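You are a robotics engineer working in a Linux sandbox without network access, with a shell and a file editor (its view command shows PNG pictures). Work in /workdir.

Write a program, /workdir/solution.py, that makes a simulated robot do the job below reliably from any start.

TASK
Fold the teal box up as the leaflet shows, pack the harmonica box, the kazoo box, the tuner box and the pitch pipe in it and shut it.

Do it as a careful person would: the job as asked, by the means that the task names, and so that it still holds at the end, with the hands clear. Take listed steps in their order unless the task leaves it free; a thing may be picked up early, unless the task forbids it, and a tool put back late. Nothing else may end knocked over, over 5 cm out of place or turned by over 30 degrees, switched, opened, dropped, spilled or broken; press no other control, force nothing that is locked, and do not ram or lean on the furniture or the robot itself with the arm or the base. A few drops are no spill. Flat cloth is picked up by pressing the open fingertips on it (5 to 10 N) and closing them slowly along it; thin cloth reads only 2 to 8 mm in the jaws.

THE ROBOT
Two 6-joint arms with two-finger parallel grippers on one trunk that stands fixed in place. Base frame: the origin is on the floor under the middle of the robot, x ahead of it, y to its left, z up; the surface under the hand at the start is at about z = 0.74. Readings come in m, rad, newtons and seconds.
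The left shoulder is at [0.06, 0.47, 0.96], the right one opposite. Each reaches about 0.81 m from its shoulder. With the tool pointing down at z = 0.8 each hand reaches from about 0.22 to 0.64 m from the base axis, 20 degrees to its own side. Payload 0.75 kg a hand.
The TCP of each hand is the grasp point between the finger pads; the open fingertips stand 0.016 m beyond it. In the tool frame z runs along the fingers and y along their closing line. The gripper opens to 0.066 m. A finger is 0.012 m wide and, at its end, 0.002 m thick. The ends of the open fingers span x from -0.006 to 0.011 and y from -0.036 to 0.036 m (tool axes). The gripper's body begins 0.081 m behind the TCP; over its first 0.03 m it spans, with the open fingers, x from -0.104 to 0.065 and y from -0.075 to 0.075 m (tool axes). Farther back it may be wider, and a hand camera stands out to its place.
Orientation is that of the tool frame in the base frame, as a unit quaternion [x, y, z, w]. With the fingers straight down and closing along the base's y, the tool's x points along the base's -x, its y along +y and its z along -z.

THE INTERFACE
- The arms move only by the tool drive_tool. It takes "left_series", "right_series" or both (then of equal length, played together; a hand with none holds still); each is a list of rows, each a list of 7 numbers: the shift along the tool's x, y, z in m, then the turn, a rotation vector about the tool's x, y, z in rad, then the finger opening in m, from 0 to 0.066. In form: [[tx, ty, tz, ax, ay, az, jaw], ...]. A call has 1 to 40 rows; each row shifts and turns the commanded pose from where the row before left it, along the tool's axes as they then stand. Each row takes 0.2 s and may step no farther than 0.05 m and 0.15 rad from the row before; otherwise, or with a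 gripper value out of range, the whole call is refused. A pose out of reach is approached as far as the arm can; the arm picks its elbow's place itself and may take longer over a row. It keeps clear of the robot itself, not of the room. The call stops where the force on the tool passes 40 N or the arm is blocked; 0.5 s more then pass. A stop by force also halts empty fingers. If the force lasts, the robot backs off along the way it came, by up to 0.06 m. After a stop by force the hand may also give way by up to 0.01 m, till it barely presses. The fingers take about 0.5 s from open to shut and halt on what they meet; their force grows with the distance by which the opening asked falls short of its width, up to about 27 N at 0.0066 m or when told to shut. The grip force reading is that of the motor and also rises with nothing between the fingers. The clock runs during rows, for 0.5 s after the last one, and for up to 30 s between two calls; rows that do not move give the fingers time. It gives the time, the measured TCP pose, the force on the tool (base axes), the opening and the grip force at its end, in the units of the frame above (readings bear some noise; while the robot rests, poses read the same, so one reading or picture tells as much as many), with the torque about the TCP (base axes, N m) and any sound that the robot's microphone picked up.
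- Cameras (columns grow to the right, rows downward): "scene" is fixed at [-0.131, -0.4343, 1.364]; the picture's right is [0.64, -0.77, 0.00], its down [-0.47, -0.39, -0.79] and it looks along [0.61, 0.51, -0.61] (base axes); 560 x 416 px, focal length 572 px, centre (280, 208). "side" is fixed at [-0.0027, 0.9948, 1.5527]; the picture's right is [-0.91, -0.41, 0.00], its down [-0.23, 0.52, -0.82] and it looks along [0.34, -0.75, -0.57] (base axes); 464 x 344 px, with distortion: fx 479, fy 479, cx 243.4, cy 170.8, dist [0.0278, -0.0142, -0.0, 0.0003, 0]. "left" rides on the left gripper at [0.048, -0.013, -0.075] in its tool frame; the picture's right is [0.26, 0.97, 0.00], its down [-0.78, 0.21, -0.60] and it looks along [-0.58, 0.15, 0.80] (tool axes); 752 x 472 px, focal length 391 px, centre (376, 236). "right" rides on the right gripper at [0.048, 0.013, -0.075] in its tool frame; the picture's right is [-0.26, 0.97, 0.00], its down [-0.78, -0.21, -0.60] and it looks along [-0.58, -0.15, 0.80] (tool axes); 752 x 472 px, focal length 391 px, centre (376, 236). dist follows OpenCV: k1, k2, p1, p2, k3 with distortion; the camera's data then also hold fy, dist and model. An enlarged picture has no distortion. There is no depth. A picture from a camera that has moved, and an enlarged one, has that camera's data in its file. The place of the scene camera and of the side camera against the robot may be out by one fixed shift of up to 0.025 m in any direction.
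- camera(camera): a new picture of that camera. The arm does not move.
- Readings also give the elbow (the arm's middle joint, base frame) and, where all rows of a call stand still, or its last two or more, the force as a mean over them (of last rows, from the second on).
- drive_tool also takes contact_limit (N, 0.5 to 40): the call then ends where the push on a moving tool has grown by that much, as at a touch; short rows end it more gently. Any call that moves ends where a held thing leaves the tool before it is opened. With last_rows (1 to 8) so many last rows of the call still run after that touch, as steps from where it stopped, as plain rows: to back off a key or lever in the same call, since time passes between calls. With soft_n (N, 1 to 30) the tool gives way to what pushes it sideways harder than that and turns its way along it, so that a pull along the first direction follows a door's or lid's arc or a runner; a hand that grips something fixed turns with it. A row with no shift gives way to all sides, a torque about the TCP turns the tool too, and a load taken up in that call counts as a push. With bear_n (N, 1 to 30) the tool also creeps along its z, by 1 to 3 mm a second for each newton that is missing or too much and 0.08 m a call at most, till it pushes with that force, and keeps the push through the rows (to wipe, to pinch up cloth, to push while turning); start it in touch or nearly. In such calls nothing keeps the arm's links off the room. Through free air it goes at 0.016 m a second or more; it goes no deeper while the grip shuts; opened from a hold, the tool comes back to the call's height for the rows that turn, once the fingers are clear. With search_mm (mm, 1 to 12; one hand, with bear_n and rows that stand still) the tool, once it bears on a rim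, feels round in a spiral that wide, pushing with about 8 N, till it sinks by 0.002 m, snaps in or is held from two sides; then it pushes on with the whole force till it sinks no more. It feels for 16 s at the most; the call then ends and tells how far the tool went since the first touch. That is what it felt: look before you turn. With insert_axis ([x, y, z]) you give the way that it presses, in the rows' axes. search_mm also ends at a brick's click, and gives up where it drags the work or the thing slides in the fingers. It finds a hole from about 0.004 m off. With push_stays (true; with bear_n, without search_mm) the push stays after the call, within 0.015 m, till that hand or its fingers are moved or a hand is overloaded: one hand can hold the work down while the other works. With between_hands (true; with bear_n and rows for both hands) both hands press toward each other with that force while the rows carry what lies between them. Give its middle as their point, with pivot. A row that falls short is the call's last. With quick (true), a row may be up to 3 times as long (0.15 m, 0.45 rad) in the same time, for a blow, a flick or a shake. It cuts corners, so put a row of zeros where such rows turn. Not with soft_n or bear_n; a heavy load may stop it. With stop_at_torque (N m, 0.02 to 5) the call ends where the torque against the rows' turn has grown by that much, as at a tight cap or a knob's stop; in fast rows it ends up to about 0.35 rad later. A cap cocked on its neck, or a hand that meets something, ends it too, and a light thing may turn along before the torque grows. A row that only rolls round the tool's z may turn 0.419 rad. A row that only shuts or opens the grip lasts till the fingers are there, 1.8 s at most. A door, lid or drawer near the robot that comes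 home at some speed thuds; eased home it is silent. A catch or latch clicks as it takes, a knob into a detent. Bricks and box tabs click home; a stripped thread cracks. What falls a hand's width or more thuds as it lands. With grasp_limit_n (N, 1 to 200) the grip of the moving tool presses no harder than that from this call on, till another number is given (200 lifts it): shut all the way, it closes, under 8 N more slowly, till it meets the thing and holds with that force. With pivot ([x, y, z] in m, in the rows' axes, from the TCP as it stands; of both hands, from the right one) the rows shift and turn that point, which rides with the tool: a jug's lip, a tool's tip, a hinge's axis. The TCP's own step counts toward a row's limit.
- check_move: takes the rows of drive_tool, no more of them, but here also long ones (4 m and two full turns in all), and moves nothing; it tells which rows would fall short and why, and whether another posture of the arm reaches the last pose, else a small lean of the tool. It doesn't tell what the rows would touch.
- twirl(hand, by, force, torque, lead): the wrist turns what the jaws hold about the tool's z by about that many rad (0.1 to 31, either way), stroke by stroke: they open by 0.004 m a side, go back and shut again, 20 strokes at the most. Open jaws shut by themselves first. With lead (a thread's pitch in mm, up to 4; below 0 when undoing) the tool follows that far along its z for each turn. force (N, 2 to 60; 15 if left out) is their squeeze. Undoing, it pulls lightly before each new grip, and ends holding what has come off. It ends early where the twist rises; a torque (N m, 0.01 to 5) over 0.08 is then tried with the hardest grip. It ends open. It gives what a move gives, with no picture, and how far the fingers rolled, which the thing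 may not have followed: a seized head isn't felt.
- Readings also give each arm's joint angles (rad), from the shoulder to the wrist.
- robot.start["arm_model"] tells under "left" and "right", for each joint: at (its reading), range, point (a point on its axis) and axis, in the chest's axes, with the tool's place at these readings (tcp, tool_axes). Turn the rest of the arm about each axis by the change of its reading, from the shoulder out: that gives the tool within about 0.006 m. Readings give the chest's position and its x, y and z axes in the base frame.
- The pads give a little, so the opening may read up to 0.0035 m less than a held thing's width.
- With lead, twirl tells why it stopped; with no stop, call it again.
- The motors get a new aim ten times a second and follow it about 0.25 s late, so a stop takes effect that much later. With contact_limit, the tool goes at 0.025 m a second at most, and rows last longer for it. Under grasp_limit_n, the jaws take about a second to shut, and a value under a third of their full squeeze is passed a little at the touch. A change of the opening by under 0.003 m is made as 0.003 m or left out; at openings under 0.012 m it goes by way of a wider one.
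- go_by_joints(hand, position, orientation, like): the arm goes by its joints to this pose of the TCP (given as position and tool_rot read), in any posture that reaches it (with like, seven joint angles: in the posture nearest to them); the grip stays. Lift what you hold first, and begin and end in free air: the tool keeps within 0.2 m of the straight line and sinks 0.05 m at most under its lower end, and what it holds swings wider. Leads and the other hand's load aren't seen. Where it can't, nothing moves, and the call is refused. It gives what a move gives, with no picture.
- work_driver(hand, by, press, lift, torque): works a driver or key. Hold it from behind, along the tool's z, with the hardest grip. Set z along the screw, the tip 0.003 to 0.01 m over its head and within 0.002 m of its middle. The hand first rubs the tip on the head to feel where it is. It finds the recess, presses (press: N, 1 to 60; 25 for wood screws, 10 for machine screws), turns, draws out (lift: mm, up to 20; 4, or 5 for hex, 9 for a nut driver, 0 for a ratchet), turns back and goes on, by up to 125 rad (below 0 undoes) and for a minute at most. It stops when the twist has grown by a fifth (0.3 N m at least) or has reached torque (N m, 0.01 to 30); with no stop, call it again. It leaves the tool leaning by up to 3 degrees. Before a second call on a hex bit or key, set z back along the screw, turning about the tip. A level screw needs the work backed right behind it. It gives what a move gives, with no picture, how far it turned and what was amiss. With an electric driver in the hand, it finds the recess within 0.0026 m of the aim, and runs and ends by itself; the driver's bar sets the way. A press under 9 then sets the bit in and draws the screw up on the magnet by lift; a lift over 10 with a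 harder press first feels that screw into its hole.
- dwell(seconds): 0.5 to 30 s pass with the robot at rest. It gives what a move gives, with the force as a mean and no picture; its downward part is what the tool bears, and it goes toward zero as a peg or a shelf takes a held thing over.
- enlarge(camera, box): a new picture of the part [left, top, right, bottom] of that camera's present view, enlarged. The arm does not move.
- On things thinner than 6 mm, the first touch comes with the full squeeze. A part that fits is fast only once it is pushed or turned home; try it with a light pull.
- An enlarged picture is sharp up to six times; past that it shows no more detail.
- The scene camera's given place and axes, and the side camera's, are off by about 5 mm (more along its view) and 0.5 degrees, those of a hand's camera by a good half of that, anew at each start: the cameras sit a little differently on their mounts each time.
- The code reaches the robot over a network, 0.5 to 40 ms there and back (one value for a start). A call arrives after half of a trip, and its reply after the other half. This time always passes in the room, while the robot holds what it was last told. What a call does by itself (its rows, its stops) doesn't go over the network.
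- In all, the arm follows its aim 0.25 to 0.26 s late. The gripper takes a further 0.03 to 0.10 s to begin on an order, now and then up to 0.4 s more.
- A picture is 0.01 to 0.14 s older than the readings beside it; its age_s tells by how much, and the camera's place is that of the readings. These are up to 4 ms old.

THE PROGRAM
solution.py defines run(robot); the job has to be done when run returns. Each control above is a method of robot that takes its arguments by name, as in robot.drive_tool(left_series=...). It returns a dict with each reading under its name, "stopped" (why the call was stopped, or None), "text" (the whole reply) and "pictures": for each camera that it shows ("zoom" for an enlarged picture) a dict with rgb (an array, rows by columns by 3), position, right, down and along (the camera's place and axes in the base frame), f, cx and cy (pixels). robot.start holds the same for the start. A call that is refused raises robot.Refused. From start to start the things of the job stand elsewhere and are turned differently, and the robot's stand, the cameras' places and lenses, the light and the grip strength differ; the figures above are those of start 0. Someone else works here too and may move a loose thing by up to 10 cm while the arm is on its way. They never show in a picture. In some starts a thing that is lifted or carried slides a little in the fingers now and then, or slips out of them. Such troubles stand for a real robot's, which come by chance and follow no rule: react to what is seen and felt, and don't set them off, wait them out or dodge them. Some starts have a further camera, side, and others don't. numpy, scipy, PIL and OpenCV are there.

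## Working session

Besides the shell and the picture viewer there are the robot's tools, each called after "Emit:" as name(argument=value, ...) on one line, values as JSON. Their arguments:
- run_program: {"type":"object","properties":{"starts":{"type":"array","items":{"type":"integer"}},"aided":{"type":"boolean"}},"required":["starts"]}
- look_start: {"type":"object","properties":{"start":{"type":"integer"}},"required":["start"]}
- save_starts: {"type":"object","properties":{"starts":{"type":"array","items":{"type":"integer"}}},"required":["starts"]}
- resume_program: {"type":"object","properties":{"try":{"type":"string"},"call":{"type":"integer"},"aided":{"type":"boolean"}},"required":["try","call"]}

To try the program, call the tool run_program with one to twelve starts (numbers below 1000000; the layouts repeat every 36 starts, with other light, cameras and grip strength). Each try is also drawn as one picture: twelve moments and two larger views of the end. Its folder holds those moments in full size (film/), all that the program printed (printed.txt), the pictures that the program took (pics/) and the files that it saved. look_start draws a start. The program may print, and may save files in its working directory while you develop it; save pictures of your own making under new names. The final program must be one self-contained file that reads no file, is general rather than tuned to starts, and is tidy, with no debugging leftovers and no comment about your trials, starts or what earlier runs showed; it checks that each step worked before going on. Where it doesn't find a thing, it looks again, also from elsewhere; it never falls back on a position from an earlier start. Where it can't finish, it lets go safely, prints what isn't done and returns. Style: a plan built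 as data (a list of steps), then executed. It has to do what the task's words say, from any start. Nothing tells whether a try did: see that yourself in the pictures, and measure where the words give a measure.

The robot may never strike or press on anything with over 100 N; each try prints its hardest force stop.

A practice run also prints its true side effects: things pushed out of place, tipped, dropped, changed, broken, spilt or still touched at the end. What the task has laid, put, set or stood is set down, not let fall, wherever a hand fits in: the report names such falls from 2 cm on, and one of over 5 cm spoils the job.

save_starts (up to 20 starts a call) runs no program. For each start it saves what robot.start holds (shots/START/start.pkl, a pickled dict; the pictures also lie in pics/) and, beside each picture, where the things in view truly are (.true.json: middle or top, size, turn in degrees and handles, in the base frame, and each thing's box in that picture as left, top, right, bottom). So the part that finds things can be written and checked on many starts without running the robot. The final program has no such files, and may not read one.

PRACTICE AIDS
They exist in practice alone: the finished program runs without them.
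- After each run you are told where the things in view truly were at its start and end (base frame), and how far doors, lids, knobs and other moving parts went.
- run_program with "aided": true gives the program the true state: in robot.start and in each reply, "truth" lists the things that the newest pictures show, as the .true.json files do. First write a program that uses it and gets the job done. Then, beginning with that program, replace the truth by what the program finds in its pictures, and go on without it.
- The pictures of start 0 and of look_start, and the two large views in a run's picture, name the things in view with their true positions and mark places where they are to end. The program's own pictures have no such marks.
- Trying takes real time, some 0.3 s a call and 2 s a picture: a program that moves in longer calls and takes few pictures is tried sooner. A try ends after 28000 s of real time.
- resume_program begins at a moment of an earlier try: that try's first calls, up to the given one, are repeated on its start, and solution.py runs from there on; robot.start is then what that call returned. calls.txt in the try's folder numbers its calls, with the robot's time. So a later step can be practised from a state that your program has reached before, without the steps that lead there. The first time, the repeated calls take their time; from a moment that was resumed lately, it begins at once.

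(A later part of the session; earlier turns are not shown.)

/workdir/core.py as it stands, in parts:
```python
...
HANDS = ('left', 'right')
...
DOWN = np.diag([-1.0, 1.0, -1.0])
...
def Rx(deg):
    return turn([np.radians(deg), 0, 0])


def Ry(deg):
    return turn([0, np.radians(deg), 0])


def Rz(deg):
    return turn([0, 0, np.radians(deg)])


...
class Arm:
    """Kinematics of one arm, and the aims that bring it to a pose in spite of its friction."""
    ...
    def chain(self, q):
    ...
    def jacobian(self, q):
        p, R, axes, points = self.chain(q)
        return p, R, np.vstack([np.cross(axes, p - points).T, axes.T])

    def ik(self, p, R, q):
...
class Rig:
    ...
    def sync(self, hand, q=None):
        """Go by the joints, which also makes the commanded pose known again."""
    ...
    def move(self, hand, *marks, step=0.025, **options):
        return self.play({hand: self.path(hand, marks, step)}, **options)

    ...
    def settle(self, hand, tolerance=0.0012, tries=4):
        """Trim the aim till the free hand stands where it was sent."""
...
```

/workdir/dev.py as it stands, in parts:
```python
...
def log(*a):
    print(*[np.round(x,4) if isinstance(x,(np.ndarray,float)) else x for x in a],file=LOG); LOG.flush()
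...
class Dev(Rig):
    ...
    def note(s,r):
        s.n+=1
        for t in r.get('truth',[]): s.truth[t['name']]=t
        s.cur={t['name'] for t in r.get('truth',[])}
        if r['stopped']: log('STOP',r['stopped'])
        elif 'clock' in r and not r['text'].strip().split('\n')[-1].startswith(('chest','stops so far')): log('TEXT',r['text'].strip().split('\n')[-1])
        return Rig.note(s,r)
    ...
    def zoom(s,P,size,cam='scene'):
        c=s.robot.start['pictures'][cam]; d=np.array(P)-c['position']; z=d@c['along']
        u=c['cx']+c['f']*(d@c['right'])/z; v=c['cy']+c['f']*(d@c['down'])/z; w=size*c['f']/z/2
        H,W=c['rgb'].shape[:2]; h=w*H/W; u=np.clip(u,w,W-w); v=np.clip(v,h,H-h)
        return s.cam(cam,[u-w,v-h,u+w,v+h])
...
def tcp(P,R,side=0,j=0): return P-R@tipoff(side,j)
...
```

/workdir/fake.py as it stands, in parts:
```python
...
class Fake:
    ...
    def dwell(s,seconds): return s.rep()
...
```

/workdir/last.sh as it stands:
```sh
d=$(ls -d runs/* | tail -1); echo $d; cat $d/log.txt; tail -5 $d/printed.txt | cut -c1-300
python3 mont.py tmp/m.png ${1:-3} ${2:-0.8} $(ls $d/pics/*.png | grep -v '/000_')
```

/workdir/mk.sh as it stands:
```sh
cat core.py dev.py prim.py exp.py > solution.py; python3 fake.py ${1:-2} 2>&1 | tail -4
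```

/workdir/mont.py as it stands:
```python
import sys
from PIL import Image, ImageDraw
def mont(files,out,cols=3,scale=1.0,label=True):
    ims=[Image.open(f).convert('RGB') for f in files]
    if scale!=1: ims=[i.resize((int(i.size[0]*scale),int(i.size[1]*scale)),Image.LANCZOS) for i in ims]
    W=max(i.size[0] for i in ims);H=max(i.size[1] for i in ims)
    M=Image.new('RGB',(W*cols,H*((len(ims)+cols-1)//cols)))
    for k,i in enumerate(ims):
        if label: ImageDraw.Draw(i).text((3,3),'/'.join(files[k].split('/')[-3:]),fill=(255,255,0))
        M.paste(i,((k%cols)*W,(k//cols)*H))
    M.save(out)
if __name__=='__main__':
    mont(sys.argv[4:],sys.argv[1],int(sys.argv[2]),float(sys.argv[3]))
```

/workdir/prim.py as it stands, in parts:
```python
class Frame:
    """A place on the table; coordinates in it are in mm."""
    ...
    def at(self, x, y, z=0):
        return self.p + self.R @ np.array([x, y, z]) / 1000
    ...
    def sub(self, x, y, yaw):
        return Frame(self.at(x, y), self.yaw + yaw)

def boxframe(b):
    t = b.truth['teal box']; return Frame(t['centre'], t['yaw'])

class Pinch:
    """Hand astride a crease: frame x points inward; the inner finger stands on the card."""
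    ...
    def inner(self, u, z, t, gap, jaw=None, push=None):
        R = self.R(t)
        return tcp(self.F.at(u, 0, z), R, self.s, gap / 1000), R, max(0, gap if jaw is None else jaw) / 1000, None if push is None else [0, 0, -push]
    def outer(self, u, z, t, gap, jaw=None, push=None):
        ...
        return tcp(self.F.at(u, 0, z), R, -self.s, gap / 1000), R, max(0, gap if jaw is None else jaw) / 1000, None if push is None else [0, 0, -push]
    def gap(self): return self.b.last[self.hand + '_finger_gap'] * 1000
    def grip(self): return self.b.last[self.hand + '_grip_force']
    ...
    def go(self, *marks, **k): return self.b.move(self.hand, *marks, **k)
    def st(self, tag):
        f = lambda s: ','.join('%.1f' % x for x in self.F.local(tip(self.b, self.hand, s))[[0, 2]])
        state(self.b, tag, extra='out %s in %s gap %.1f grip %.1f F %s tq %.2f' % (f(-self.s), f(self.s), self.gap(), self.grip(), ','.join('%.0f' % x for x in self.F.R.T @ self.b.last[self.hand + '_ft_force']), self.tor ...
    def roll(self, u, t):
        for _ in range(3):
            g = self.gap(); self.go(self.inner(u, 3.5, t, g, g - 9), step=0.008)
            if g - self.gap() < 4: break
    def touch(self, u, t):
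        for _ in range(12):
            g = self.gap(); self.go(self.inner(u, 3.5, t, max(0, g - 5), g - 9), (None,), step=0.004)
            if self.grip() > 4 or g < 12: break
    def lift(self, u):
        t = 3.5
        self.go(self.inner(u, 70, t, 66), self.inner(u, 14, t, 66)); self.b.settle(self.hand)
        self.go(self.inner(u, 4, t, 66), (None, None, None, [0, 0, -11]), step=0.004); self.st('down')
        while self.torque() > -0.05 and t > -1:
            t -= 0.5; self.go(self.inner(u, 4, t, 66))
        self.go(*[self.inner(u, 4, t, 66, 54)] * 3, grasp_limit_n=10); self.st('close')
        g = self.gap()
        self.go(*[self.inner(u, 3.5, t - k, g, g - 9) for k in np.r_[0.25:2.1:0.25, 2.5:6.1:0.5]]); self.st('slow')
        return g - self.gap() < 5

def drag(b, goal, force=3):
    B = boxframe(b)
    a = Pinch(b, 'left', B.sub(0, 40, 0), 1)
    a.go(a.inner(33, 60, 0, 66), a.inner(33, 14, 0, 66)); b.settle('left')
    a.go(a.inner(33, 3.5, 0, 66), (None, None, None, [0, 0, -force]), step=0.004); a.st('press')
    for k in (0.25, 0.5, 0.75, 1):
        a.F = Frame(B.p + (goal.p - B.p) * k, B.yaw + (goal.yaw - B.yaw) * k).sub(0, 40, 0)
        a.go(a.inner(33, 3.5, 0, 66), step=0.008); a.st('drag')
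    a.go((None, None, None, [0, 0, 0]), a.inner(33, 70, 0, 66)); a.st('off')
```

Emit:
run_program(starts=[2], aided=true)

```text
start 2: the program ran to its end; ended at 179 s after 119 calls; force stops 1, the hardest at 40 N; side effects: none; picture: runs/018_start2/film.png
truly, at the start (base frame, m): teal box middle [0.399, 0.106, 0.741], turned 19.0 degrees; harmonica box middle [0.383, -0.19, 0.759], turned -88.0 degrees; teal box inside top [0.398, 0.107, 0.743], turned 19.0 degrees; kazoo box middle [0.456, -0.186, 0.759], turned -85.0 degrees; tuner box middle [0.309, -0.195, 0.759], turned -91.0 degrees; pitch pipe middle [0.533, -0.181, 0.757], turned -86.0 degrees; goods board middle [0.423, -0.188, 0.744], turned -86.0 degrees; teal box left side middle [0.285, 0.066, 0.741], turned to 0.0 degrees (shut 90.0, open 0.0); teal box left front ear middle [0.318, -0.031, 0.741], turned to -0.0 degrees (shut 90.0, open 0.0); teal box left back ear middle [0.252, 0.161, 0.741], turned to 0.0 degrees (shut 90.0, open 0.0); teal box inner wall middle [0.449, -0.041, 0.741], turned to -0.0 degrees (shut 90.0, open 0.0); teal box front wall middle [0.432, 0.01, 0.741], turned to -0.0 degrees (shut 90.0, open 0.0); teal box wall top middle [0.441, -0.016, 0.741], turned to -0.0 degrees (shut 90.0, open 0.0); teal box back wall middle [0.366, 0.201, 0.741], turned to -0.0 degrees (shut 90.0, open 0.0); teal box left lid wing middle [0.229, 0.258, 0.741], turned to 0.0 degrees (shut 90.0, open 0.0); teal box lid middle [0.334, 0.291, 0.741], turned to 0.0 degrees (shut 90.0, open 0.0)
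truly, at the end (base frame, m): teal box middle [0.445, 0.154, 0.742], turned 19.0 degrees; harmonica box middle [0.383, -0.19, 0.759], turned -88.0 degrees; teal box inside top [0.445, 0.155, 0.743], turned 19.0 degrees; kazoo box middle [0.456, -0.186, 0.759], turned -85.0 degrees; tuner box middle [0.309, -0.195, 0.759], turned -91.0 degrees; pitch pipe middle [0.533, -0.181, 0.757], turned -86.0 degrees; teal box left side middle [0.336, 0.116, 0.757], turned to 39.0 degrees (shut 90.0, open 0.0); teal box left back ear middle [0.304, 0.211, 0.757], turned to 0.1 degrees (shut 90.0, open 0.0); teal box left front ear middle [0.37, 0.019, 0.757], turned to -0.0 degrees (shut 90.0, open 0.0); teal box back wall middle [0.412, 0.249, 0.742], turned to -0.0 degrees (shut 90.0, open 0.0); teal box front wall middle [0.478, 0.059, 0.742], turned to 0.3 degrees (shut 90.0, open 0.0); teal box left lid wing middle [0.276, 0.306, 0.742], turned to 0.1 degrees (shut 90.0, open 0.0); teal box wall top middle [0.487, 0.033, 0.742], turned to -0.0 degrees (shut 90.0, open 0.0); teal box inner wall middle [0.496, 0.007, 0.742], turned to -0.0 degrees (shut 90.0, open 0.0); teal box lid middle [0.381, 0.339, 0.741], turned to 0.0 degrees (shut 90.0, open 0.0); teal box right side middle [0.559, 0.193, 0.742], turned to 0.2 degrees (shut 90.0, open 0.0)
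truly, parts that move: teal box left side turns from 90 (shut) to 0 (open) degrees: 0 at the start, 0 to 79 on the way, 39 at the end; teal box left front ear turns from 90 (shut) to 0 (open) degrees: -0 at the start, -0 to -0 on the way, -0 at the end; teal box left back ear turns from 90 (shut) to 0 (open) degrees: 0 at the start, 0 to 0.1 on the way, 0.1 at the end; teal box inner wall turns from 90 (shut) to 0 (open) degrees: -0 at the start, -0 to -0 on the way, -0 at the end; teal box front wall turns from 90 (shut) to 0 (open) degrees: -0 at the start, -0 to 0.4 on the way, 0.3 at the end; teal box wall top turns from 90 (shut) to 0 (open) degrees: -0 at the start, -0 to -0 on the way, -0 at the end; teal box back wall turns from 90 (shut) to 0 (open) degrees: -0 at the start, -0 to 0.2 on the way, -0 at the end; teal box left lid wing turns from 90 (shut) to 0 (open) degrees: 0 at the start, 0 to 0.1 on the way, 0.1 at the end
```

```bash
cd /workdir; sh last.sh 3 0.9
```

```text
runs/018_start2
#7 press box 399,105,19   out -34.3,2.1 in 31.7,2.1 gap 66.0 grip 0.1 F -4,7,11 tq 0.05
#8 drag box 403,119,20   out -34.5,2.5 in 31.5,2.2 gap 66.0 grip 0.0 F 6,-13,-5 tq 0.12
#9 drag box 407,135,20   out -34.6,2.1 in 31.4,2.2 gap 66.0 grip 0.1 F 6,-10,-1 tq 0.19
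#10 drag box 410,153,19   out -34.3,1.9 in 31.7,2.0 gap 66.0 grip 0.1 F 4,-4,-4 tq -0.06
#11 drag box 413,165,19   out -34.3,1.9 in 31.7,1.8 gap 66.0 grip 0.0 F 9,-6,-4 tq 0.06
#12 off box 413,165,19   out -31.2,70.5 in 34.8,70.9 gap 66.0 grip 0.0 F 1,-0,-8 tq -0.19
#16 down box 413,165,19   out -53.9,0.6 in 11.5,4.5 gap 65.5 grip 0.0 F 2,-3,24 tq 0.93
#19 close box 412,164,19   out -49.0,0.6 in 10.4,3.2 gap 59.5 grip 8.4 F 1,2,20 tq -0.38
#20 slow box 412,164,19  LS=7 out -48.7,6.3 in 10.4,2.7 gap 59.2 grip 9.3 F -4,10,20 tq -0.87
#23 stroke1 box 412,164,19  LS=27 out -44.1,21.8 in 2.4,2.7 gap 50.3 grip 9.5 F -8,12,20 tq -0.50
#24 rest box 415,165,19  LS=10 out -60.8,3.1 in 5.0,3.2 gap 65.8 grip 0.0 F 1,-12,3 tq -0.12
#26 touch box 413,166,19  LS=10 out -46.6,3.0 in 3.2,2.9 gap 49.8 grip 6.2 F -5,11,20 tq -0.48
#27 roll box 413,166,19  LS=23 out -44.5,13.3 in 3.7,3.1 gap 49.3 grip 9.8 F -6,13,22 tq -0.70
#28 roll box 413,166,19  LS=36 out -40.6,22.6 in 3.7,2.8 gap 48.5 grip 8.3 F -7,14,23 tq -0.67
#29 roll box 414,166,19  LS=44 out -36.7,28.1 in 1.0,3.2 gap 45.2 grip 9.0 F -8,12,23 tq -0.36
#30 roll box 415,165,19  LS=52 out -31.8,33.3 in 1.6,3.1 gap 45.0 grip 8.4 F -10,15,23 tq -0.45
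#32 rest box 422,166,20  LS=22 out -52.9,30.2 in 10.9,13.2 gap 66.0 grip 0.0 F 5,-12,-7 tq -0.04
#33 down box 422,166,20  LS=22 out -50.3,2.4 in 15.7,2.6 gap 66.0 grip 0.1 F -1,1,19 tq -0.72
#35 touch box 421,166,20  LS=22 out -35.3,2.6 in 15.5,2.7 gap 50.8 grip 6.5 F -4,10,20 tq -0.64
#36 roll box 421,166,20  LS=36 out -32.7,13.0 in 15.5,2.8 gap 49.3 grip 8.5 F -5,9,21 tq -0.70
#38 roll box 421,166,20  LS=48 out -29.2,20.5 in 9.8,2.9 gap 42.8 grip 8.3 F -8,12,24 tq -0.48
#39 roll box 422,166,20  LS=58 out -25.6,27.1 in 8.9,3.6 gap 41.8 grip 8.8 F -10,15,25 tq -0.48
#40 roll box 423,165,20  LS=68 out -19.3,31.9 in 10.1,3.4 gap 41.0 grip 8.3 F -11,17,27 tq -0.43
#41 close box 423,165,20  LS=68 out -19.3,32.3 in 9.9,3.5 gap 41.0 grip 4.5 F -12,16,28 tq -0.41
#42 close box 423,164,20  LS=69 out -18.2,32.4 in 10.2,4.2 gap 40.0 grip 16.8 F -8,12,31 tq 0.06
STOP stopped in row 2 (left hand): the force on the tool passed its limit at 40 N (the readings are from after the stop); the commanded pose is now the measured one
#43 close box 424,164,20  LS=72 out -16.0,33.3 in 9.0,8.2 gap 35.5 grip 7.1 F -2,5,6 tq -0.47
#44 close box 438,157,21  LS=75 out -1.8,34.4 in 19.2,14.8 gap 28.8 grip 8.6 F 0,-2,14 tq 0.10
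#45 close box 438,157,21  LS=79 out 1.0,34.9 in 19.0,17.9 gap 24.8 grip 11.1 F -8,9,19 tq 0.07
#47 close box 438,157,21  LS=79 out 1.0,34.9 in 19.0,17.9 gap 24.8 grip 11.2 F -7,9,20 tq 0.00
#48 rest box 444,161,19  LS=42 out -37.4,26.1 in 20.3,11.6 gap 59.5 grip 0.0 F 6,-12,-7 tq 0.22
#50 close box 445,161,19  LS=56 out -1.0,36.2 in 21.1,15.2 gap 30.5 grip 18.5 F -10,16,19 tq -0.01
#51 held 5 box 446,160,19  LS=56 out -0.7,36.8 in 21.5,15.8 gap 30.5 grip 17.7 F -8,12,20 tq 0.04
#52 rest box 444,160,19  LS=41 out -37.0,24.5 in 21.1,9.8 gap 60.0 grip 0.0 F 6,-13,-8 tq 0.21
#54 close box 446,159,20  LS=52 out -1.5,36.1 in 20.4,15.3 gap 30.2 grip 18.3 F -11,16,20 tq -0.15
#55 held 10 box 447,159,20  LS=52 out -0.5,36.1 in 21.3,15.5 gap 30.0 grip 17.9 F -6,9,19 tq -0.06
#56 rest box 444,158,19  LS=39 out -37.6,25.0 in 20.8,10.4 gap 60.2 grip 0.1 F 5,-12,-7 tq 0.19
#58 close box 450,157,20  LS=50 out 0.2,35.5 in 20.5,16.2 gap 28.0 grip 17.9 F -9,12,18 tq -0.29
#59 held 30 box 451,156,20  LS=50 out 0.8,35.6 in 21.0,16.4 gap 27.8 grip 17.0 F -5,6,18 tq -0.18
#60 rest box 445,154,19  LS=39 out -37.1,24.6 in 21.6,10.1 gap 60.5 grip 0.1 F 7,-12,-7 tq 0.23
#62 up box 445,154,19  LS=39 out -46.9,86.3 in 19.1,87.1 gap 66.0 grip 0.1 F 1,-2,-7 tq 0.06
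#63 30s box 445,154,19  LS=39 out -47.2,91.6 in 18.8,92.9 gap 66.0 grip 0.1 F 1,-4,-3 tq 0.04
```

```bash
cd /workdir
python3 - <<'EOF'
s=open('prim.py').read()
s=s.replace("None if push is None else [0, 0, -push]","None if push is None else self.F.R @ [0.25 * push, 0, -push]")
s=s.replace("(None, None, None, [0, 0, -11])","(None, None, None, [0, 0, -13])")
s=s.replace("grasp_limit_n=10); self.st('close')","grasp_limit_n=9); self.st('close')")
s=s.replace("self.go(self.inner(u, 3.5, t, g, g - 9), step=0.008)","self.go(self.inner(u, 3.5, t, g, g - 9, 13), step=0.008)")
s=s[:s.index("def drag")]
s=s.replace("    def gap(self)","""    def mid(self, u, z, t, jaw, push=None):
        R = self.R(t)
        return tcp(self.F.at(u, 0, z), R), R, max(0, jaw) / 1000, None if push is None else [0, 0, -push]
    def held(self, th, r, jaw=0, push=None, slack=4):
        a = np.radians(th)
        return self.mid(-r * np.cos(a), 1.5 + r * np.sin(a), 90 - th - slack, jaw, push)
    def gap(self)""")
open('prim.py','w').write(s)
EOF
cat > exp.py <<'EOF'
def run(robot):
    b=Dev(robot)
    for h in HANDS: b.sync(h)
    B=boxframe(b)
    a=Pinch(b,'left',B.sub(-96.5,0,0),1)
    u=12
    if not a.lift(u): return
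    for t in (-12,-22): a.roll(u,t)
    a.st('stroke1')
    a.go(a.inner(u,3.5,t,a.gap(),push=6),a.inner(u,3.5,t,66),a.inner(u,3.5,0,66,push=13),step=0.006); a.st('rest')
    a.touch(u,0); a.st('touch')
    for t in (-12,-24,-36): a.roll(u,t); a.st('roll')
    a.go(a.inner(u,3.5,t,a.gap(),push=3),a.inner(u,5,t,66,push=0),step=0.004); a.go(a.inner(u,10,-15,66)); a.st('rest')
    a.go(a.mid(-22,10,3,66),a.mid(-22,3.5,3,66),step=0.006); b.settle('left'); a.st('astride')
    for u,z,j in ((-23,3.5,50),(-24,4,42),(-25,7,33),(-25,12,25),(-23,16,18),(-16,20,9),(-8,22,3),(-2,22,0)):
        a.go(a.mid(u,z,3,j),(None,),step=0.004,grasp_limit_n=200); a.st('wrap')
    b.zoom(B.at(-96,0,30),0.25)
    for th,dw in ((90,0),(90,10),(90,30),(110,0),(135,0),(135,3),(135,10),(135,30)):
        a.go(*[a.held(x,22) for x in np.arange(85,th+1,5)],step=0.01); a.st('held')
        if dw: b.note(robot.dwell(seconds=dw))
        a.go(*[a.held(x,22) for x in np.arange(th,84,-5)],step=0.01)
        a.go(a.mid(-12,22,5,50),(None,),(None,),step=0.004); a.st('rest %d %d'%(th,dw))
        a.go(a.held(85,22),(None,),(None,),step=0.003)
    a.go(a.mid(-5,22,0,40),a.mid(-5,90,0,40),step=0.006); a.st('up')
    b.note(robot.dwell(seconds=30)); a.st('30s')
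EOF
sh mk.sh
```

```text
dry run ok
```

Emit:
run_program(starts=[2], aided=true)

```text
start 2: the program ran to its end; ended at 228 s after 137 calls; force stops 0; side effects: none; picture: runs/019_start2/film.png
truly, at the start (base frame, m): teal box middle [0.399, 0.106, 0.741], turned 19.0 degrees; harmonica box middle [0.383, -0.19, 0.759], turned -88.0 degrees; teal box inside top [0.398, 0.107, 0.743], turned 19.0 degrees; kazoo box middle [0.456, -0.186, 0.759], turned -85.0 degrees; tuner box middle [0.309, -0.195, 0.759], turned -91.0 degrees; pitch pipe middle [0.533, -0.181, 0.757], turned -86.0 degrees; goods board middle [0.423, -0.188, 0.744], turned -86.0 degrees; teal box left side middle [0.285, 0.066, 0.741], turned to 0.0 degrees (shut 90.0, open 0.0); teal box left front ear middle [0.318, -0.031, 0.741], turned to -0.0 degrees (shut 90.0, open 0.0); teal box left back ear middle [0.252, 0.161, 0.741], turned to 0.0 degrees (shut 90.0, open 0.0); teal box inner wall middle [0.449, -0.041, 0.741], turned to -0.0 degrees (shut 90.0, open 0.0); teal box front wall middle [0.432, 0.01, 0.741], turned to -0.0 degrees (shut 90.0, open 0.0); teal box wall top middle [0.441, -0.016, 0.741], turned to -0.0 degrees (shut 90.0, open 0.0); teal box back wall middle [0.366, 0.201, 0.741], turned to -0.0 degrees (shut 90.0, open 0.0); teal box left lid wing middle [0.229, 0.258, 0.741], turned to 0.0 degrees (shut 90.0, open 0.0); teal box lid middle [0.334, 0.291, 0.741], turned to 0.0 degrees (shut 90.0, open 0.0)
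truly, at the end (base frame, m): teal box middle [0.426, 0.11, 0.742], turned 20.0 degrees; harmonica box middle [0.383, -0.19, 0.759], turned -88.0 degrees; teal box inside top [0.425, 0.111, 0.743], turned 20.0 degrees; kazoo box middle [0.456, -0.186, 0.759], turned -85.0 degrees; tuner box middle [0.309, -0.195, 0.759], turned -91.0 degrees; pitch pipe middle [0.533, -0.181, 0.757], turned -86.0 degrees; teal box left side middle [0.316, 0.07, 0.755], turned to 34.4 degrees (shut 90.0, open 0.0); teal box left front ear middle [0.351, -0.026, 0.755], turned to 0.0 degrees (shut 90.0, open 0.0); teal box left back ear middle [0.282, 0.164, 0.755], turned to 0.1 degrees (shut 90.0, open 0.0); teal box front wall middle [0.46, 0.015, 0.742], turned to 0.0 degrees (shut 90.0, open 0.0); teal box back wall middle [0.391, 0.204, 0.742], turned to -0.0 degrees (shut 90.0, open 0.0); teal box wall top middle [0.469, -0.011, 0.742], turned to -0.0 degrees (shut 90.0, open 0.0); teal box inner wall middle [0.479, -0.036, 0.742], turned to -0.0 degrees (shut 90.0, open 0.0); teal box left lid wing middle [0.254, 0.26, 0.742], turned to 0.1 degrees (shut 90.0, open 0.0); teal box lid middle [0.359, 0.294, 0.741], turned to 0.0 degrees (shut 90.0, open 0.0); teal box right side middle [0.539, 0.151, 0.742], turned to 0.6 degrees (shut 90.0, open 0.0)
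truly, parts that move: teal box left side turns from 90 (shut) to 0 (open) degrees: 0 at the start, 0 to 85.6 on the way, 34.4 at the end; teal box left front ear turns from 90 (shut) to 0 (open) degrees: -0 at the start, -0 to -0 on the way, 0 at the end; teal box left back ear turns from 90 (shut) to 0 (open) degrees: 0 at the start, 0 to 0.1 on the way, 0.1 at the end; teal box inner wall turns from 90 (shut) to 0 (open) degrees: -0 at the start, -0 to -0 on the way, -0 at the end; teal box front wall turns from 90 (shut) to 0 (open) degrees: -0 at the start, -0 to 0.2 on the way, 0 at the end; teal box wall top turns from 90 (shut) to 0 (open) degrees: -0 at the start, -0 to -0 on the way, -0 at the end; teal box back wall turns from 90 (shut) to 0 (open) degrees: -0 at the start, -0.1 to 0.1 on the way, -0 at the end; teal box left lid wing turns from 90 (shut) to 0 (open) degrees: 0 at the start, 0 to 0.1 on the way, 0.1 at the end
```

```bash
cd /workdir; sh last.sh 3 0.9
```

```text
runs/019_start2
#8 down box 399,106,19   out -52.9,1.2 in 12.8,5.3 gap 65.8 grip 0.0 F 1,-1,30 tq 1.05
#12 close box 398,105,19   out -48.9,1.0 in 11.7,3.6 gap 60.7 grip 9.0 F 2,-2,24 tq -0.52
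#13 slow box 398,105,19  LS=8 out -48.7,6.8 in 11.7,3.1 gap 60.5 grip 8.3 F -4,11,25 tq -0.99
#15 stroke1 box 398,105,19  LS=30 out -41.7,24.7 in 12.8,3.5 gap 58.5 grip 8.5 F -6,11,26 tq -0.90
#16 rest box 398,106,19  LS=10 out -53.2,3.5 in 12.8,4.0 gap 66.0 grip 0.1 F 1,-10,6 tq -0.15
#17 touch box 398,106,19  LS=10 out -48.2,2.5 in 11.7,3.2 gap 60.0 grip 6.1 F -3,4,10 tq -0.33
#18 roll box 398,106,19  LS=25 out -45.9,15.3 in 11.6,3.8 gap 58.7 grip 8.5 F -5,11,24 tq -0.92
#19 roll box 398,106,19  LS=40 out -40.1,25.4 in 12.4,3.2 gap 57.0 grip 8.3 F -5,13,26 tq -0.85
#21 roll box 398,106,19  LS=52 out -34.2,32.9 in 6.9,3.5 gap 50.5 grip 7.5 F -10,20,30 tq -0.33
#23 rest box 401,106,19  LS=24 out -52.9,27.4 in 10.8,10.2 gap 66.0 grip 0.0 F 5,-15,-7 tq 0.20
#25 astride box 401,106,19  LS=24 out -54.4,2.3 in 11.5,5.8 gap 66.0 grip 0.1 F 1,-9,-8 tq 0.01
#26 wrap box 401,106,19  LS=24 out -46.3,3.7 in 3.6,6.3 gap 50.0 grip 0.2 F 2,-10,-7 tq 0.11
#27 wrap box 401,106,19  LS=24 out -44.0,3.9 in -2.1,6.1 gap 42.0 grip 0.1 F 1,-10,-7 tq 0.11
#28 wrap box 401,107,19  LS=26 out -40.1,6.4 in -7.2,8.2 gap 33.0 grip 0.1 F 1,-8,-9 tq -0.12
#29 wrap box 401,107,19  LS=32 out -37.0,10.8 in -11.1,12.1 gap 26.0 grip 2.5 F 1,-7,-8 tq -0.19
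STOP stopped in row 3 (left hand): the held thing left the tool; the commanded pose is now the measured one
#30 wrap box 407,106,19 tilt1 LS=35 out -31.1,21.4 in -12.1,22.5 gap 19.0 grip 1.5 F -0,-2,-1 tq -0.08
#31 wrap box 408,104,19  LS=48 out -23.6,24.4 in -11.8,25.0 gap 11.8 grip 13.8 F -3,5,2 tq -0.30
#32 wrap box 409,102,19  LS=55 out -17.9,27.6 in -8.9,28.0 gap 9.0 grip 22.7 F -2,2,2 tq -0.38
#33 wrap box 413,101,19  LS=59 out -11.3,30.2 in -3.6,30.7 gap 7.7 grip 23.1 F -3,5,4 tq -0.24
#35 held box 413,102,19  LS=80 out 2.1,36.0 in 6.4,35.8 gap 4.3 grip 23.0 F -1,8,4 tq -0.38
#37 rest 90 0 box 425,109,20  LS=41 out -36.1,29.2 in 13.2,33.7 gap 49.5 grip 0.0 F 2,-15,-6 tq 0.13
#39 held box 430,112,20  LS=36 out 2.8,30.3 in 2.8,30.3 gap 0.0 grip 17.7 F -3,12,3 tq -0.18
#42 rest 90 10 box 430,112,20  LS=36 out -35.9,28.4 in 14.4,32.8 gap 50.5 grip 0.0 F 3,-14,-6 tq 0.12
#44 held box 430,112,20  LS=36 out 2.6,32.5 in 2.6,32.5 gap 0.0 grip 17.8 F -4,12,2 tq -0.18
#47 rest 90 30 box 430,112,20  LS=36 out -35.1,27.9 in 14.2,32.3 gap 49.5 grip 0.2 F 1,-10,-6 tq 0.07
#49 held box 430,112,20  LS=36 out 10.2,28.9 in 10.2,28.9 gap 0.0 grip 17.8 F -6,13,3 tq -0.21
#51 rest 110 0 box 430,112,20  LS=36 out -35.0,28.7 in 14.3,33.0 gap 49.5 grip 0.1 F 3,-14,-6 tq 0.11
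#53 held box 430,112,20  LS=36 out 18.9,24.1 in 18.9,24.1 gap 0.0 grip 17.4 F -9,13,5 tq -0.24
#55 rest 135 0 box 430,112,20  LS=36 out -35.2,28.8 in 14.6,33.1 gap 50.0 grip 0.0 F 3,-15,-7 tq 0.13
#57 held box 430,112,20  LS=36 out 20.3,23.7 in 20.3,23.7 gap 0.0 grip 18.3 F -8,13,6 tq -0.26
#60 rest 135 3 box 430,112,20  LS=36 out -36.1,27.9 in 13.7,32.4 gap 50.0 grip 0.1 F 3,-16,-7 tq 0.13
#62 held box 430,112,20  LS=36 out 17.7,23.1 in 17.7,23.1 gap 0.0 grip 18.4 F -9,13,6 tq -0.24
#65 rest 135 10 box 430,112,20  LS=36 out -35.0,28.2 in 14.8,32.4 gap 50.0 grip 0.0 F 2,-15,-5 tq 0.18
#67 held box 430,112,20  LS=36 out 19.2,23.7 in 19.2,23.7 gap 0.0 grip 16.1 F -8,14,5 tq -0.24
#70 rest 135 30 box 426,110,20  LS=34 out -35.8,28.4 in 14.6,32.6 gap 50.5 grip 0.1 F 2,-15,-6 tq 0.13
#72 up box 426,110,20  LS=34 out -22.9,100.3 in 17.1,100.3 gap 40.0 grip 0.0 F 1,-1,-8 tq -0.01
#73 30s box 426,110,20  LS=34 out -22.3,107.8 in 17.7,107.9 gap 40.0 grip 0.0 F 1,-4,-3 tq -0.02
```

```bash
cd /workdir
cat > exp.py <<'EOF'
REC=[]
def run(robot):
    b=Dev(robot); rng=np.random.default_rng(1)
    for h in HANDS: b.sync(h)
    def rec(h,tag):
        a=b.arm[h]; r=b.last
        REC.append(dict(h=h,tag=tag,aim=a.ik(*a.aim,a.q),q=a.q.copy(),F=r[h+'_ft_force'],T=r[h+'_ft_torque'],goal=a.goal.copy(),p=r[h+'_position'],rot=r[h+'_tool_rot']))
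        pickle.dump(REC,open('rec.pkl','wb'))
    def mv(h,tag,*m,**k):
        try: s=b.move(h,*m,**k); rec(h,tag+('!' if s else '')); return s
        except Unreachable as e: log(tag,str(e)[:100])
    for h,y,n in (('left',0.25,16),('right',-0.33,8)):
        for i in range(n):
            R=Rz(rng.uniform(-90,40))@Rx(rng.uniform(-30,30))@Ry(rng.uniform(-25,25))@DOWN
            mv(h,'free',([rng.uniform(0.3,0.5),y+rng.uniform(-0.1,0.1),rng.uniform(0.83,0.95)],R,0.066),step=0.04)
    h='left'
    for x,y,t,yaw in ((0.30,0.2,-10,0),(0.48,0.2,-30,30),(0.4,0.33,20,-60)):
        a=Pinch(b,h,Frame((x,y),yaw),1); f=a.inner if t<0 else a.outer
        mv(h,'free',f(0,60,t,66),f(0,12,t,66)); mv(h,'down',f(0,3,t,66),step=0.004)
        for F in ([0,0,-6],[0,0,-13],[5,0,-13],[-5,0,-13],[0,5,-13],[0,-5,-13],[0,0,-4]):
            mv(h,'press',(None,None,None,F))
        mv(h,'free',f(0,60,t,66,push=0))
    mv(h,'stop',f(0,15,t,66),f(0,-10,t,66),step=0.004,contact_limit=12)
    mv(h,'after',f(0,30,t,66)); mv(h,'after',f(0,60,t,66)); mv(h,'after',f(30,50,t,66))
    b.sync(h); rec(h,'sync'); mv(h,'free',f(0,40,t,66))
    mv(h,'stop',f(0,15,t,66),f(0,-20,t,66),step=0.004)
    mv(h,'after',f(0,30,t,66)); mv(h,'after',f(0,60,t,66)); mv(h,'after',f(30,50,t,66))
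    b.sync(h); rec(h,'sync')
EOF
sh mk.sh
```

```text
dry run ok
```

Emit:
run_program(starts=[2,38], aided=true)

```text
start 2: the program ran to its end; ended at 119 s after 128 calls; force stops 0; side effects: none; picture: runs/020_start2/film.png
truly, at the start (base frame, m): teal box middle [0.399, 0.106, 0.741], turned 19.0 degrees; harmonica box middle [0.383, -0.19, 0.759], turned -88.0 degrees; teal box inside top [0.398, 0.107, 0.743], turned 19.0 degrees; kazoo box middle [0.456, -0.186, 0.759], turned -85.0 degrees; tuner box middle [0.309, -0.195, 0.759], turned -91.0 degrees; pitch pipe middle [0.533, -0.181, 0.757], turned -86.0 degrees; goods board middle [0.423, -0.188, 0.744], turned -86.0 degrees; teal box left side middle [0.285, 0.066, 0.741], turned to 0.0 degrees (shut 90.0, open 0.0); teal box left front ear middle [0.318, -0.031, 0.741], turned to -0.0 degrees (shut 90.0, open 0.0); teal box left back ear middle [0.252, 0.161, 0.741], turned to 0.0 degrees (shut 90.0, open 0.0); teal box inner wall middle [0.449, -0.041, 0.741], turned to -0.0 degrees (shut 90.0, open 0.0); teal box front wall middle [0.432, 0.01, 0.741], turned to -0.0 degrees (shut 90.0, open 0.0); teal box wall top middle [0.441, -0.016, 0.741], turned to -0.0 degrees (shut 90.0, open 0.0); teal box back wall middle [0.366, 0.201, 0.741], turned to -0.0 degrees (shut 90.0, open 0.0); teal box left lid wing middle [0.229, 0.258, 0.741], turned to 0.0 degrees (shut 90.0, open 0.0); teal box lid middle [0.334, 0.291, 0.741], turned to 0.0 degrees (shut 90.0, open 0.0)
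truly, at the end (base frame, m): teal box middle [0.398, 0.106, 0.742], turned 19.0 degrees; harmonica box middle [0.383, -0.19, 0.759], turned -88.0 degrees; teal box inside top [0.397, 0.108, 0.743], turned 19.0 degrees; kazoo box middle [0.456, -0.186, 0.759], turned -85.0 degrees; tuner box middle [0.309, -0.195, 0.759], turned -91.0 degrees; pitch pipe middle [0.533, -0.181, 0.757], turned -86.0 degrees; teal box right lid wing middle [0.436, 0.331, 0.742], turned to 0.2 degrees (shut 90.0, open 0.0); teal box right back ear middle [0.478, 0.241, 0.742], turned to 1.1 degrees (shut 90.0, open 0.0); teal box lid middle [0.333, 0.292, 0.741], turned to 0.0 degrees (shut 90.0, open 0.0); teal box back wall middle [0.364, 0.202, 0.742], turned to -0.0 degrees (shut 90.0, open 0.0); teal box lid flap middle [0.303, 0.378, 0.742], turned to 0.2 degrees (shut 90.0, open 0.0); teal box right side middle [0.512, 0.146, 0.742], turned to 0.0 degrees (shut 90.0, open 0.0); teal box left lid wing middle [0.228, 0.259, 0.742], turned to 0.5 degrees (shut 90.0, open 0.0); teal box left back ear middle [0.251, 0.162, 0.742], turned to 0.0 degrees (shut 90.0, open 0.0); goods board middle [0.423, -0.188, 0.744], turned -86.0 degrees; teal box left side middle [0.283, 0.067, 0.742], turned to 0.0 degrees (shut 90.0, open 0.0)
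truly, parts that move: teal box left side turns from 90 (shut) to 0 (open) degrees: 0 at the start, 0 to 0 on the way, 0 at the end; teal box left front ear turns from 90 (shut) to 0 (open) degrees: -0 at the start, -0 to -0 on the way, 0 at the end; teal box left back ear turns from 90 (shut) to 0 (open) degrees: 0 at the start, 0 to 0 on the way, 0 at the end; teal box inner wall turns from 90 (shut) to 0 (open) degrees: -0 at the start, -0 to -0 on the way, -0 at the end; teal box front wall turns from 90 (shut) to 0 (open) degrees: -0 at the start, -0 to -0 on the way, 0 at the end; teal box wall top turns from 90 (shut) to 0 (open) degrees: -0 at the start, -0 to -0 on the way, -0 at the end; teal box back wall turns from 90 (shut) to 0 (open) degrees: -0 at the start, -0.2 to 0.2 on the way, -0 at the end; teal box left lid wing turns from 90 (shut) to 0 (open) degrees: 0 at the start, 0 to 0.5 on the way, 0.5 at the end

start 38: the program ran to its end; ended at 118 s after 128 calls; force stops 0; side effects: none; picture: runs/020_start38/film.png
truly, at the start (base frame, m): teal box middle [0.399, 0.106, 0.741], turned 19.0 degrees; harmonica box middle [0.383, -0.19, 0.759], turned -88.0 degrees; teal box inside top [0.398, 0.107, 0.743], turned 19.0 degrees; kazoo box middle [0.456, -0.186, 0.759], turned -85.0 degrees; tuner box middle [0.309, -0.195, 0.759], turned -91.0 degrees; pitch pipe middle [0.533, -0.181, 0.757], turned -86.0 degrees; goods board middle [0.423, -0.188, 0.744], turned -86.0 degrees; teal box left side middle [0.285, 0.066, 0.741], turned to 0.0 degrees (shut 90.0, open 0.0); teal box left front ear middle [0.318, -0.031, 0.741], turned to -0.0 degrees (shut 90.0, open 0.0); teal box left back ear middle [0.252, 0.161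, 0.741], turned to 0.0 degrees (shut 90.0, open 0.0); teal box front wall middle [0.432, 0.01, 0.741], turned to -0.0 degrees (shut 90.0, open 0.0); teal box wall top middle [0.441, -0.016, 0.741], turned to -0.0 degrees (shut 90.0, open 0.0); teal box inner wall middle [0.449, -0.041, 0.741], turned to -0.0 degrees (shut 90.0, open 0.0); teal box back wall middle [0.366, 0.201, 0.741], turned to -0.0 degrees (shut 90.0, open 0.0); teal box left lid wing middle [0.229, 0.258, 0.741], turned to 0.0 degrees (shut 90.0, open 0.0); teal box right side middle [0.513, 0.145, 0.741], turned to 0.0 degrees (shut 90.0, open 0.0)
truly, at the end (base frame, m): teal box middle [0.399, 0.105, 0.742], turned 19.0 degrees; harmonica box middle [0.383, -0.19, 0.759], turned -88.0 degrees; teal box inside top [0.399, 0.107, 0.743], turned 19.0 degrees; kazoo box middle [0.456, -0.186, 0.759], turned -85.0 degrees; tuner box middle [0.309, -0.195, 0.759], turned -91.0 degrees; pitch pipe middle [0.533, -0.181, 0.757], turned -86.0 degrees; teal box right lid wing middle [0.438, 0.33, 0.742], turned to 0.3 degrees (shut 90.0, open 0.0); teal box right back ear middle [0.48, 0.24, 0.742], turned to 1.2 degrees (shut 90.0, open 0.0); teal box lid middle [0.334, 0.29, 0.741], turned to 0.0 degrees (shut 90.0, open 0.0); teal box back wall middle [0.366, 0.2, 0.742], turned to -0.0 degrees (shut 90.0, open 0.0); teal box lid flap middle [0.304, 0.376, 0.742], turned to 0.2 degrees (shut 90.0, open 0.0); teal box right side middle [0.513, 0.145, 0.742], turned to 0.0 degrees (shut 90.0, open 0.0); teal box left lid wing middle [0.229, 0.257, 0.742], turned to 0.5 degrees (shut 90.0, open 0.0); teal box left back ear middle [0.253, 0.16, 0.742], turned to 0.0 degrees (shut 90.0, open 0.0);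 goods board middle [0.423, -0.188, 0.744], turned -86.0 degrees; teal box left side middle [0.286, 0.065, 0.742], turned to 0.0 degrees (shut 90.0, open 0.0)
truly, parts that move: teal box left side turns from 90 (shut) to 0 (open) degrees: 0 at the start, 0 to 0 on the way, 0 at the end; teal box left front ear turns from 90 (shut) to 0 (open) degrees: -0 at the start, -0 to -0 on the way, 0 at the end; teal box left back ear turns from 90 (shut) to 0 (open) degrees: 0 at the start, 0 to 0 on the way, 0 at the end; teal box front wall turns from 90 (shut) to 0 (open) degrees: -0 at the start, -0 to -0 on the way, -0 at the end; teal box wall top turns from 90 (shut) to 0 (open) degrees: -0 at the start, -0 to -0 on the way, -0 at the end; teal box inner wall turns from 90 (shut) to 0 (open) degrees: -0 at the start, -0 to -0 on the way, -0 at the end; teal box back wall turns from 90 (shut) to 0 (open) degrees: -0 at the start, -0.2 to 0.2 on the way, -0 at the end; teal box left lid wing turns from 90 (shut) to 0 (open) degrees: 0 at the start, 0 to 0.5 on the way, 0.5 at the end
```

```bash
cd /workdir; ls runs | tail -3; cat runs/02*/log.txt | cut -c1-200; python3 -c "
import pickle;s=pickle.load(open('shots/2/start.pkl','rb'));print(s['arm_model']['left'])"
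```

```text
019_start2
020_start2
020_start38
STOP stopped in row 18 (left hand): the force on the tool changed by as much as was asked; the commanded pose now lies on the row's line, as far along as the tool got
stop left arm: joint at its end [ 0.3174666   0.46881488  2.16960283  0.78125271  0.3288552  -3.02415632]
STOP stopped in row 18 (left hand): the force on the tool changed by as much as was asked; the commanded pose now lies on the row's line, as far along as the tool got
stop left arm: joint at its end [ 0.31710943  0.46894639  2.16917903  0.7808615   0.32919995 -3.02402379]
{'at': [1.07582, 0.42848, 0.0, 0.92904, 0.00262, 1.80083, 1.06989], 'range': [[-3.05433, 3.05433], [-1.81514, 1.22173], [0.0, 0.0], [0.03491, 3.10669], [-3.05433, 3.05433], [-1.8326, 2.19911], [-3.05433, 3.05433]], 'point': [[0.06, 0.47, -0.048], [0.06, 0.47, 0.0], [0.06, 0.47, 0.0], [0.1449, 0.3127, 0.2481], [0.2378, 0.1407, 0.2905], [0.2842, 0.0547, 0.3117], [0.2831, 0.0561, 0.207]], 'axis': [[0.0, 0.0, -1.0], [0.88, 0.475, 0.0], [0.0, 0.0, 0.0], [0.88, 0.475, 0.0], [-0.4642, 0.86, -0.2118], [0.8802, 0.4745, -0.0026], [0.0102, -0.0135, 0.9999]], 'slides': [False, False, False, False, False, False, False], 'tcp': [0.2822, 0.0573, 0.112], 'tool_axes': [[-0.9999, 0.0056, 0.0095], [0.0058, 0.9999, 0.0134], [-0.0094, 0.0134, -0.9999]]}
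```

```bash
cd /workdir; cat > an5.py <<'EOF'
import pickle,numpy as np
exec(open('core.py').read())
np.set_printoptions(precision=2,suppress=True,linewidth=150)
st=pickle.load(open('shots/2/start.pkl','rb'))
for run in ('020_start2','020_start38'):
    rec=pickle.load(open(f'runs/{run}/rec.pkl','rb'))
    A={h:Arm(h,st) for h in HANDS}
    rows=[]
    for r in rec:
        a=A[r['h']]; p,R,J=a.jacobian(r['q']); tau=J.T@np.r_[r['F'],r['T']]
        _,_,axes,points=a.chain(r['q'])
        # gravity regressors: moment of unit weights at elbow, wrist, tcp about each joint
        g=lambda c,k0:np.array([axes[j]@np.cross(c-points[j],[0,0,-9.81]) if j<=k0 else 0 for j in range(6)])
        G=np.array([g(points[2],1),g(points[4],3),g(p,5),g(points[4]+0.1*R[:,0],5)-g(points[4],5)])
        rows.append((r['tag'],r['h'],(r['q']-r['aim'])*1000,tau,G))
    ok=[r for r in rows if r[0] in('free','down','press','sync') and r[1]=='left']
    print(run)
    C=[]
    for j in range(6):
        X=np.array([np.r_[r[3][j],r[4][:,j],1] for r in ok]); y=np.array([r[2][j] for r in ok])
        c=np.linalg.lstsq(X,y,rcond=1e-4)[0]; C.append(c); print(j,c,'rms',np.std(y-X@c).round(2),'of',np.std(y).round(2))
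    for r in rows:
        if r[0] not in('free','down','press') or r[1]=='right': print(r[0],r[1],np.array([r[2][j]-np.r_[r[3][j],r[4][:,j],1]@C[j] for j in range(6)]))
EOF
python3 an5.py
```

```text
020_start2
0 [3.63 0.   0.   0.   0.   0.18] rms 4.18 of 4.77
1 [ 3.15 -9.92  2.48  2.3  -1.3   7.66] rms 8.09 of 19.56
2 [ 2.32 -0.   11.68 -5.18  3.38 -8.1 ] rms 5.21 of 11.64
3 [13.15  0.   -0.    8.9   5.24  0.77] rms 5.53 of 8.8
4 [ 1.56 -0.   -0.    6.   -3.96  1.24] rms 7.88 of 8.53
5 [ 31.1    0.     0.     0.   -11.15   0.25] rms 5.76 of 8.35
free right [  1.    -4.83  -9.78   6.32   9.78 -12.07]
free right [ -6.26 -11.71  -4.81   1.66  -4.12   1.39]
free right [  0.31 -14.91   9.88  -1.2    2.53   4.82]
free right [  1.21 -19.36   8.07  -7.4  -13.25   1.4 ]
free right [ 0.32 -3.92 -4.69 -4.32 -3.95 -1.95]
free right [ -1.55 -14.4   -8.68  -0.71  -2.43   0.69]
free right [ -1.95 -11.56   0.99  -1.45 -13.32   2.18]
free right [ 2.75 10.66 -2.96  2.    6.49  1.89]
stop! left [ 0.8  -1.78  0.17  0.73  1.77  4.94]
after left [ 2.93 -5.37  3.35  2.05 -5.05  2.78]
after left [  6.54 -10.9    8.47  -1.66  -6.6    4.77]
after left [  0.37 -21.72  -2.15  -1.8    2.22  -5.16]
sync left [-1.21  2.17 -1.99 -7.87  2.27  8.35]
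after left [-0.86  0.65 -2.54 -9.95  6.86 14.98]
after left [ 0.35  8.33  1.31  4.97 -0.41 -7.25]
after left [-3.1  -3.54 -3.24  4.32  4.53 -9.61]
sync left [-0.7  -1.14 -1.54 -4.74 -2.44  1.76]
020_start38
0 [ 4.42  0.    0.    0.    0.   -1.78] rms 4.01 of 5.13
1 [ 3.07 -8.05  0.38  1.83 -2.37 14.95] rms 7.42 of 18.9
2 [ 2.9   0.   -0.62  2.51 -1.01  1.99] rms 5.11 of 11.82
3 [14.47  0.   -0.    8.98  1.42  1.33] rms 5.21 of 8.75
4 [ 2.42  0.    0.    2.4  -1.47 -0.77] rms 9.46 of 10.57
5 [44.88  0.   -0.   -0.   -6.59  1.08] rms 6.31 of 8.94
free right [ 4.62 -6.4  -5.49 -5.81 -0.31 -7.34]
free right [ -0.76 -11.37  -0.97  -0.8  -10.24   2.58]
free right [ -4.64 -10.26   0.11  10.71   5.28 -10.88]
free right [ -0.02 -15.71   4.   -16.48 -10.62   1.32]
free right [  5.32 -13.38  -2.27  -8.79  -3.9    4.23]
free right [-0.2  -9.17 -4.79 -2.72 -3.66 -7.03]
free right [-1.01 -9.11 -2.5  -0.49 -6.99  3.19]
free right [  1.93   2.12  -5.45  13.27  15.52 -15.43]
stop! left [ 3.86 -1.57 -0.49  0.77  3.34  2.99]
after left [-1.83  0.56 -2.75 -0.25 -0.12 -1.63]
after left [ 0.47 -2.6  -6.88  0.01  0.57 -3.9 ]
after left [ -0.45 -17.12 -13.34  -7.53   5.6    5.22]
sync left [ 0.67 -0.97 -2.64 -5.36  0.05  0.02]
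after left [  5.94 -11.78   3.08 -11.35  10.02  23.18]
after left [ 5.48 -3.58  5.08 -4.93  0.9   7.14]
after left [ -5.09 -11.97   2.67  13.36  -1.57 -18.66]
sync left [ 2.41  0.15 -3.13 -7.29  0.67  8.39]
```

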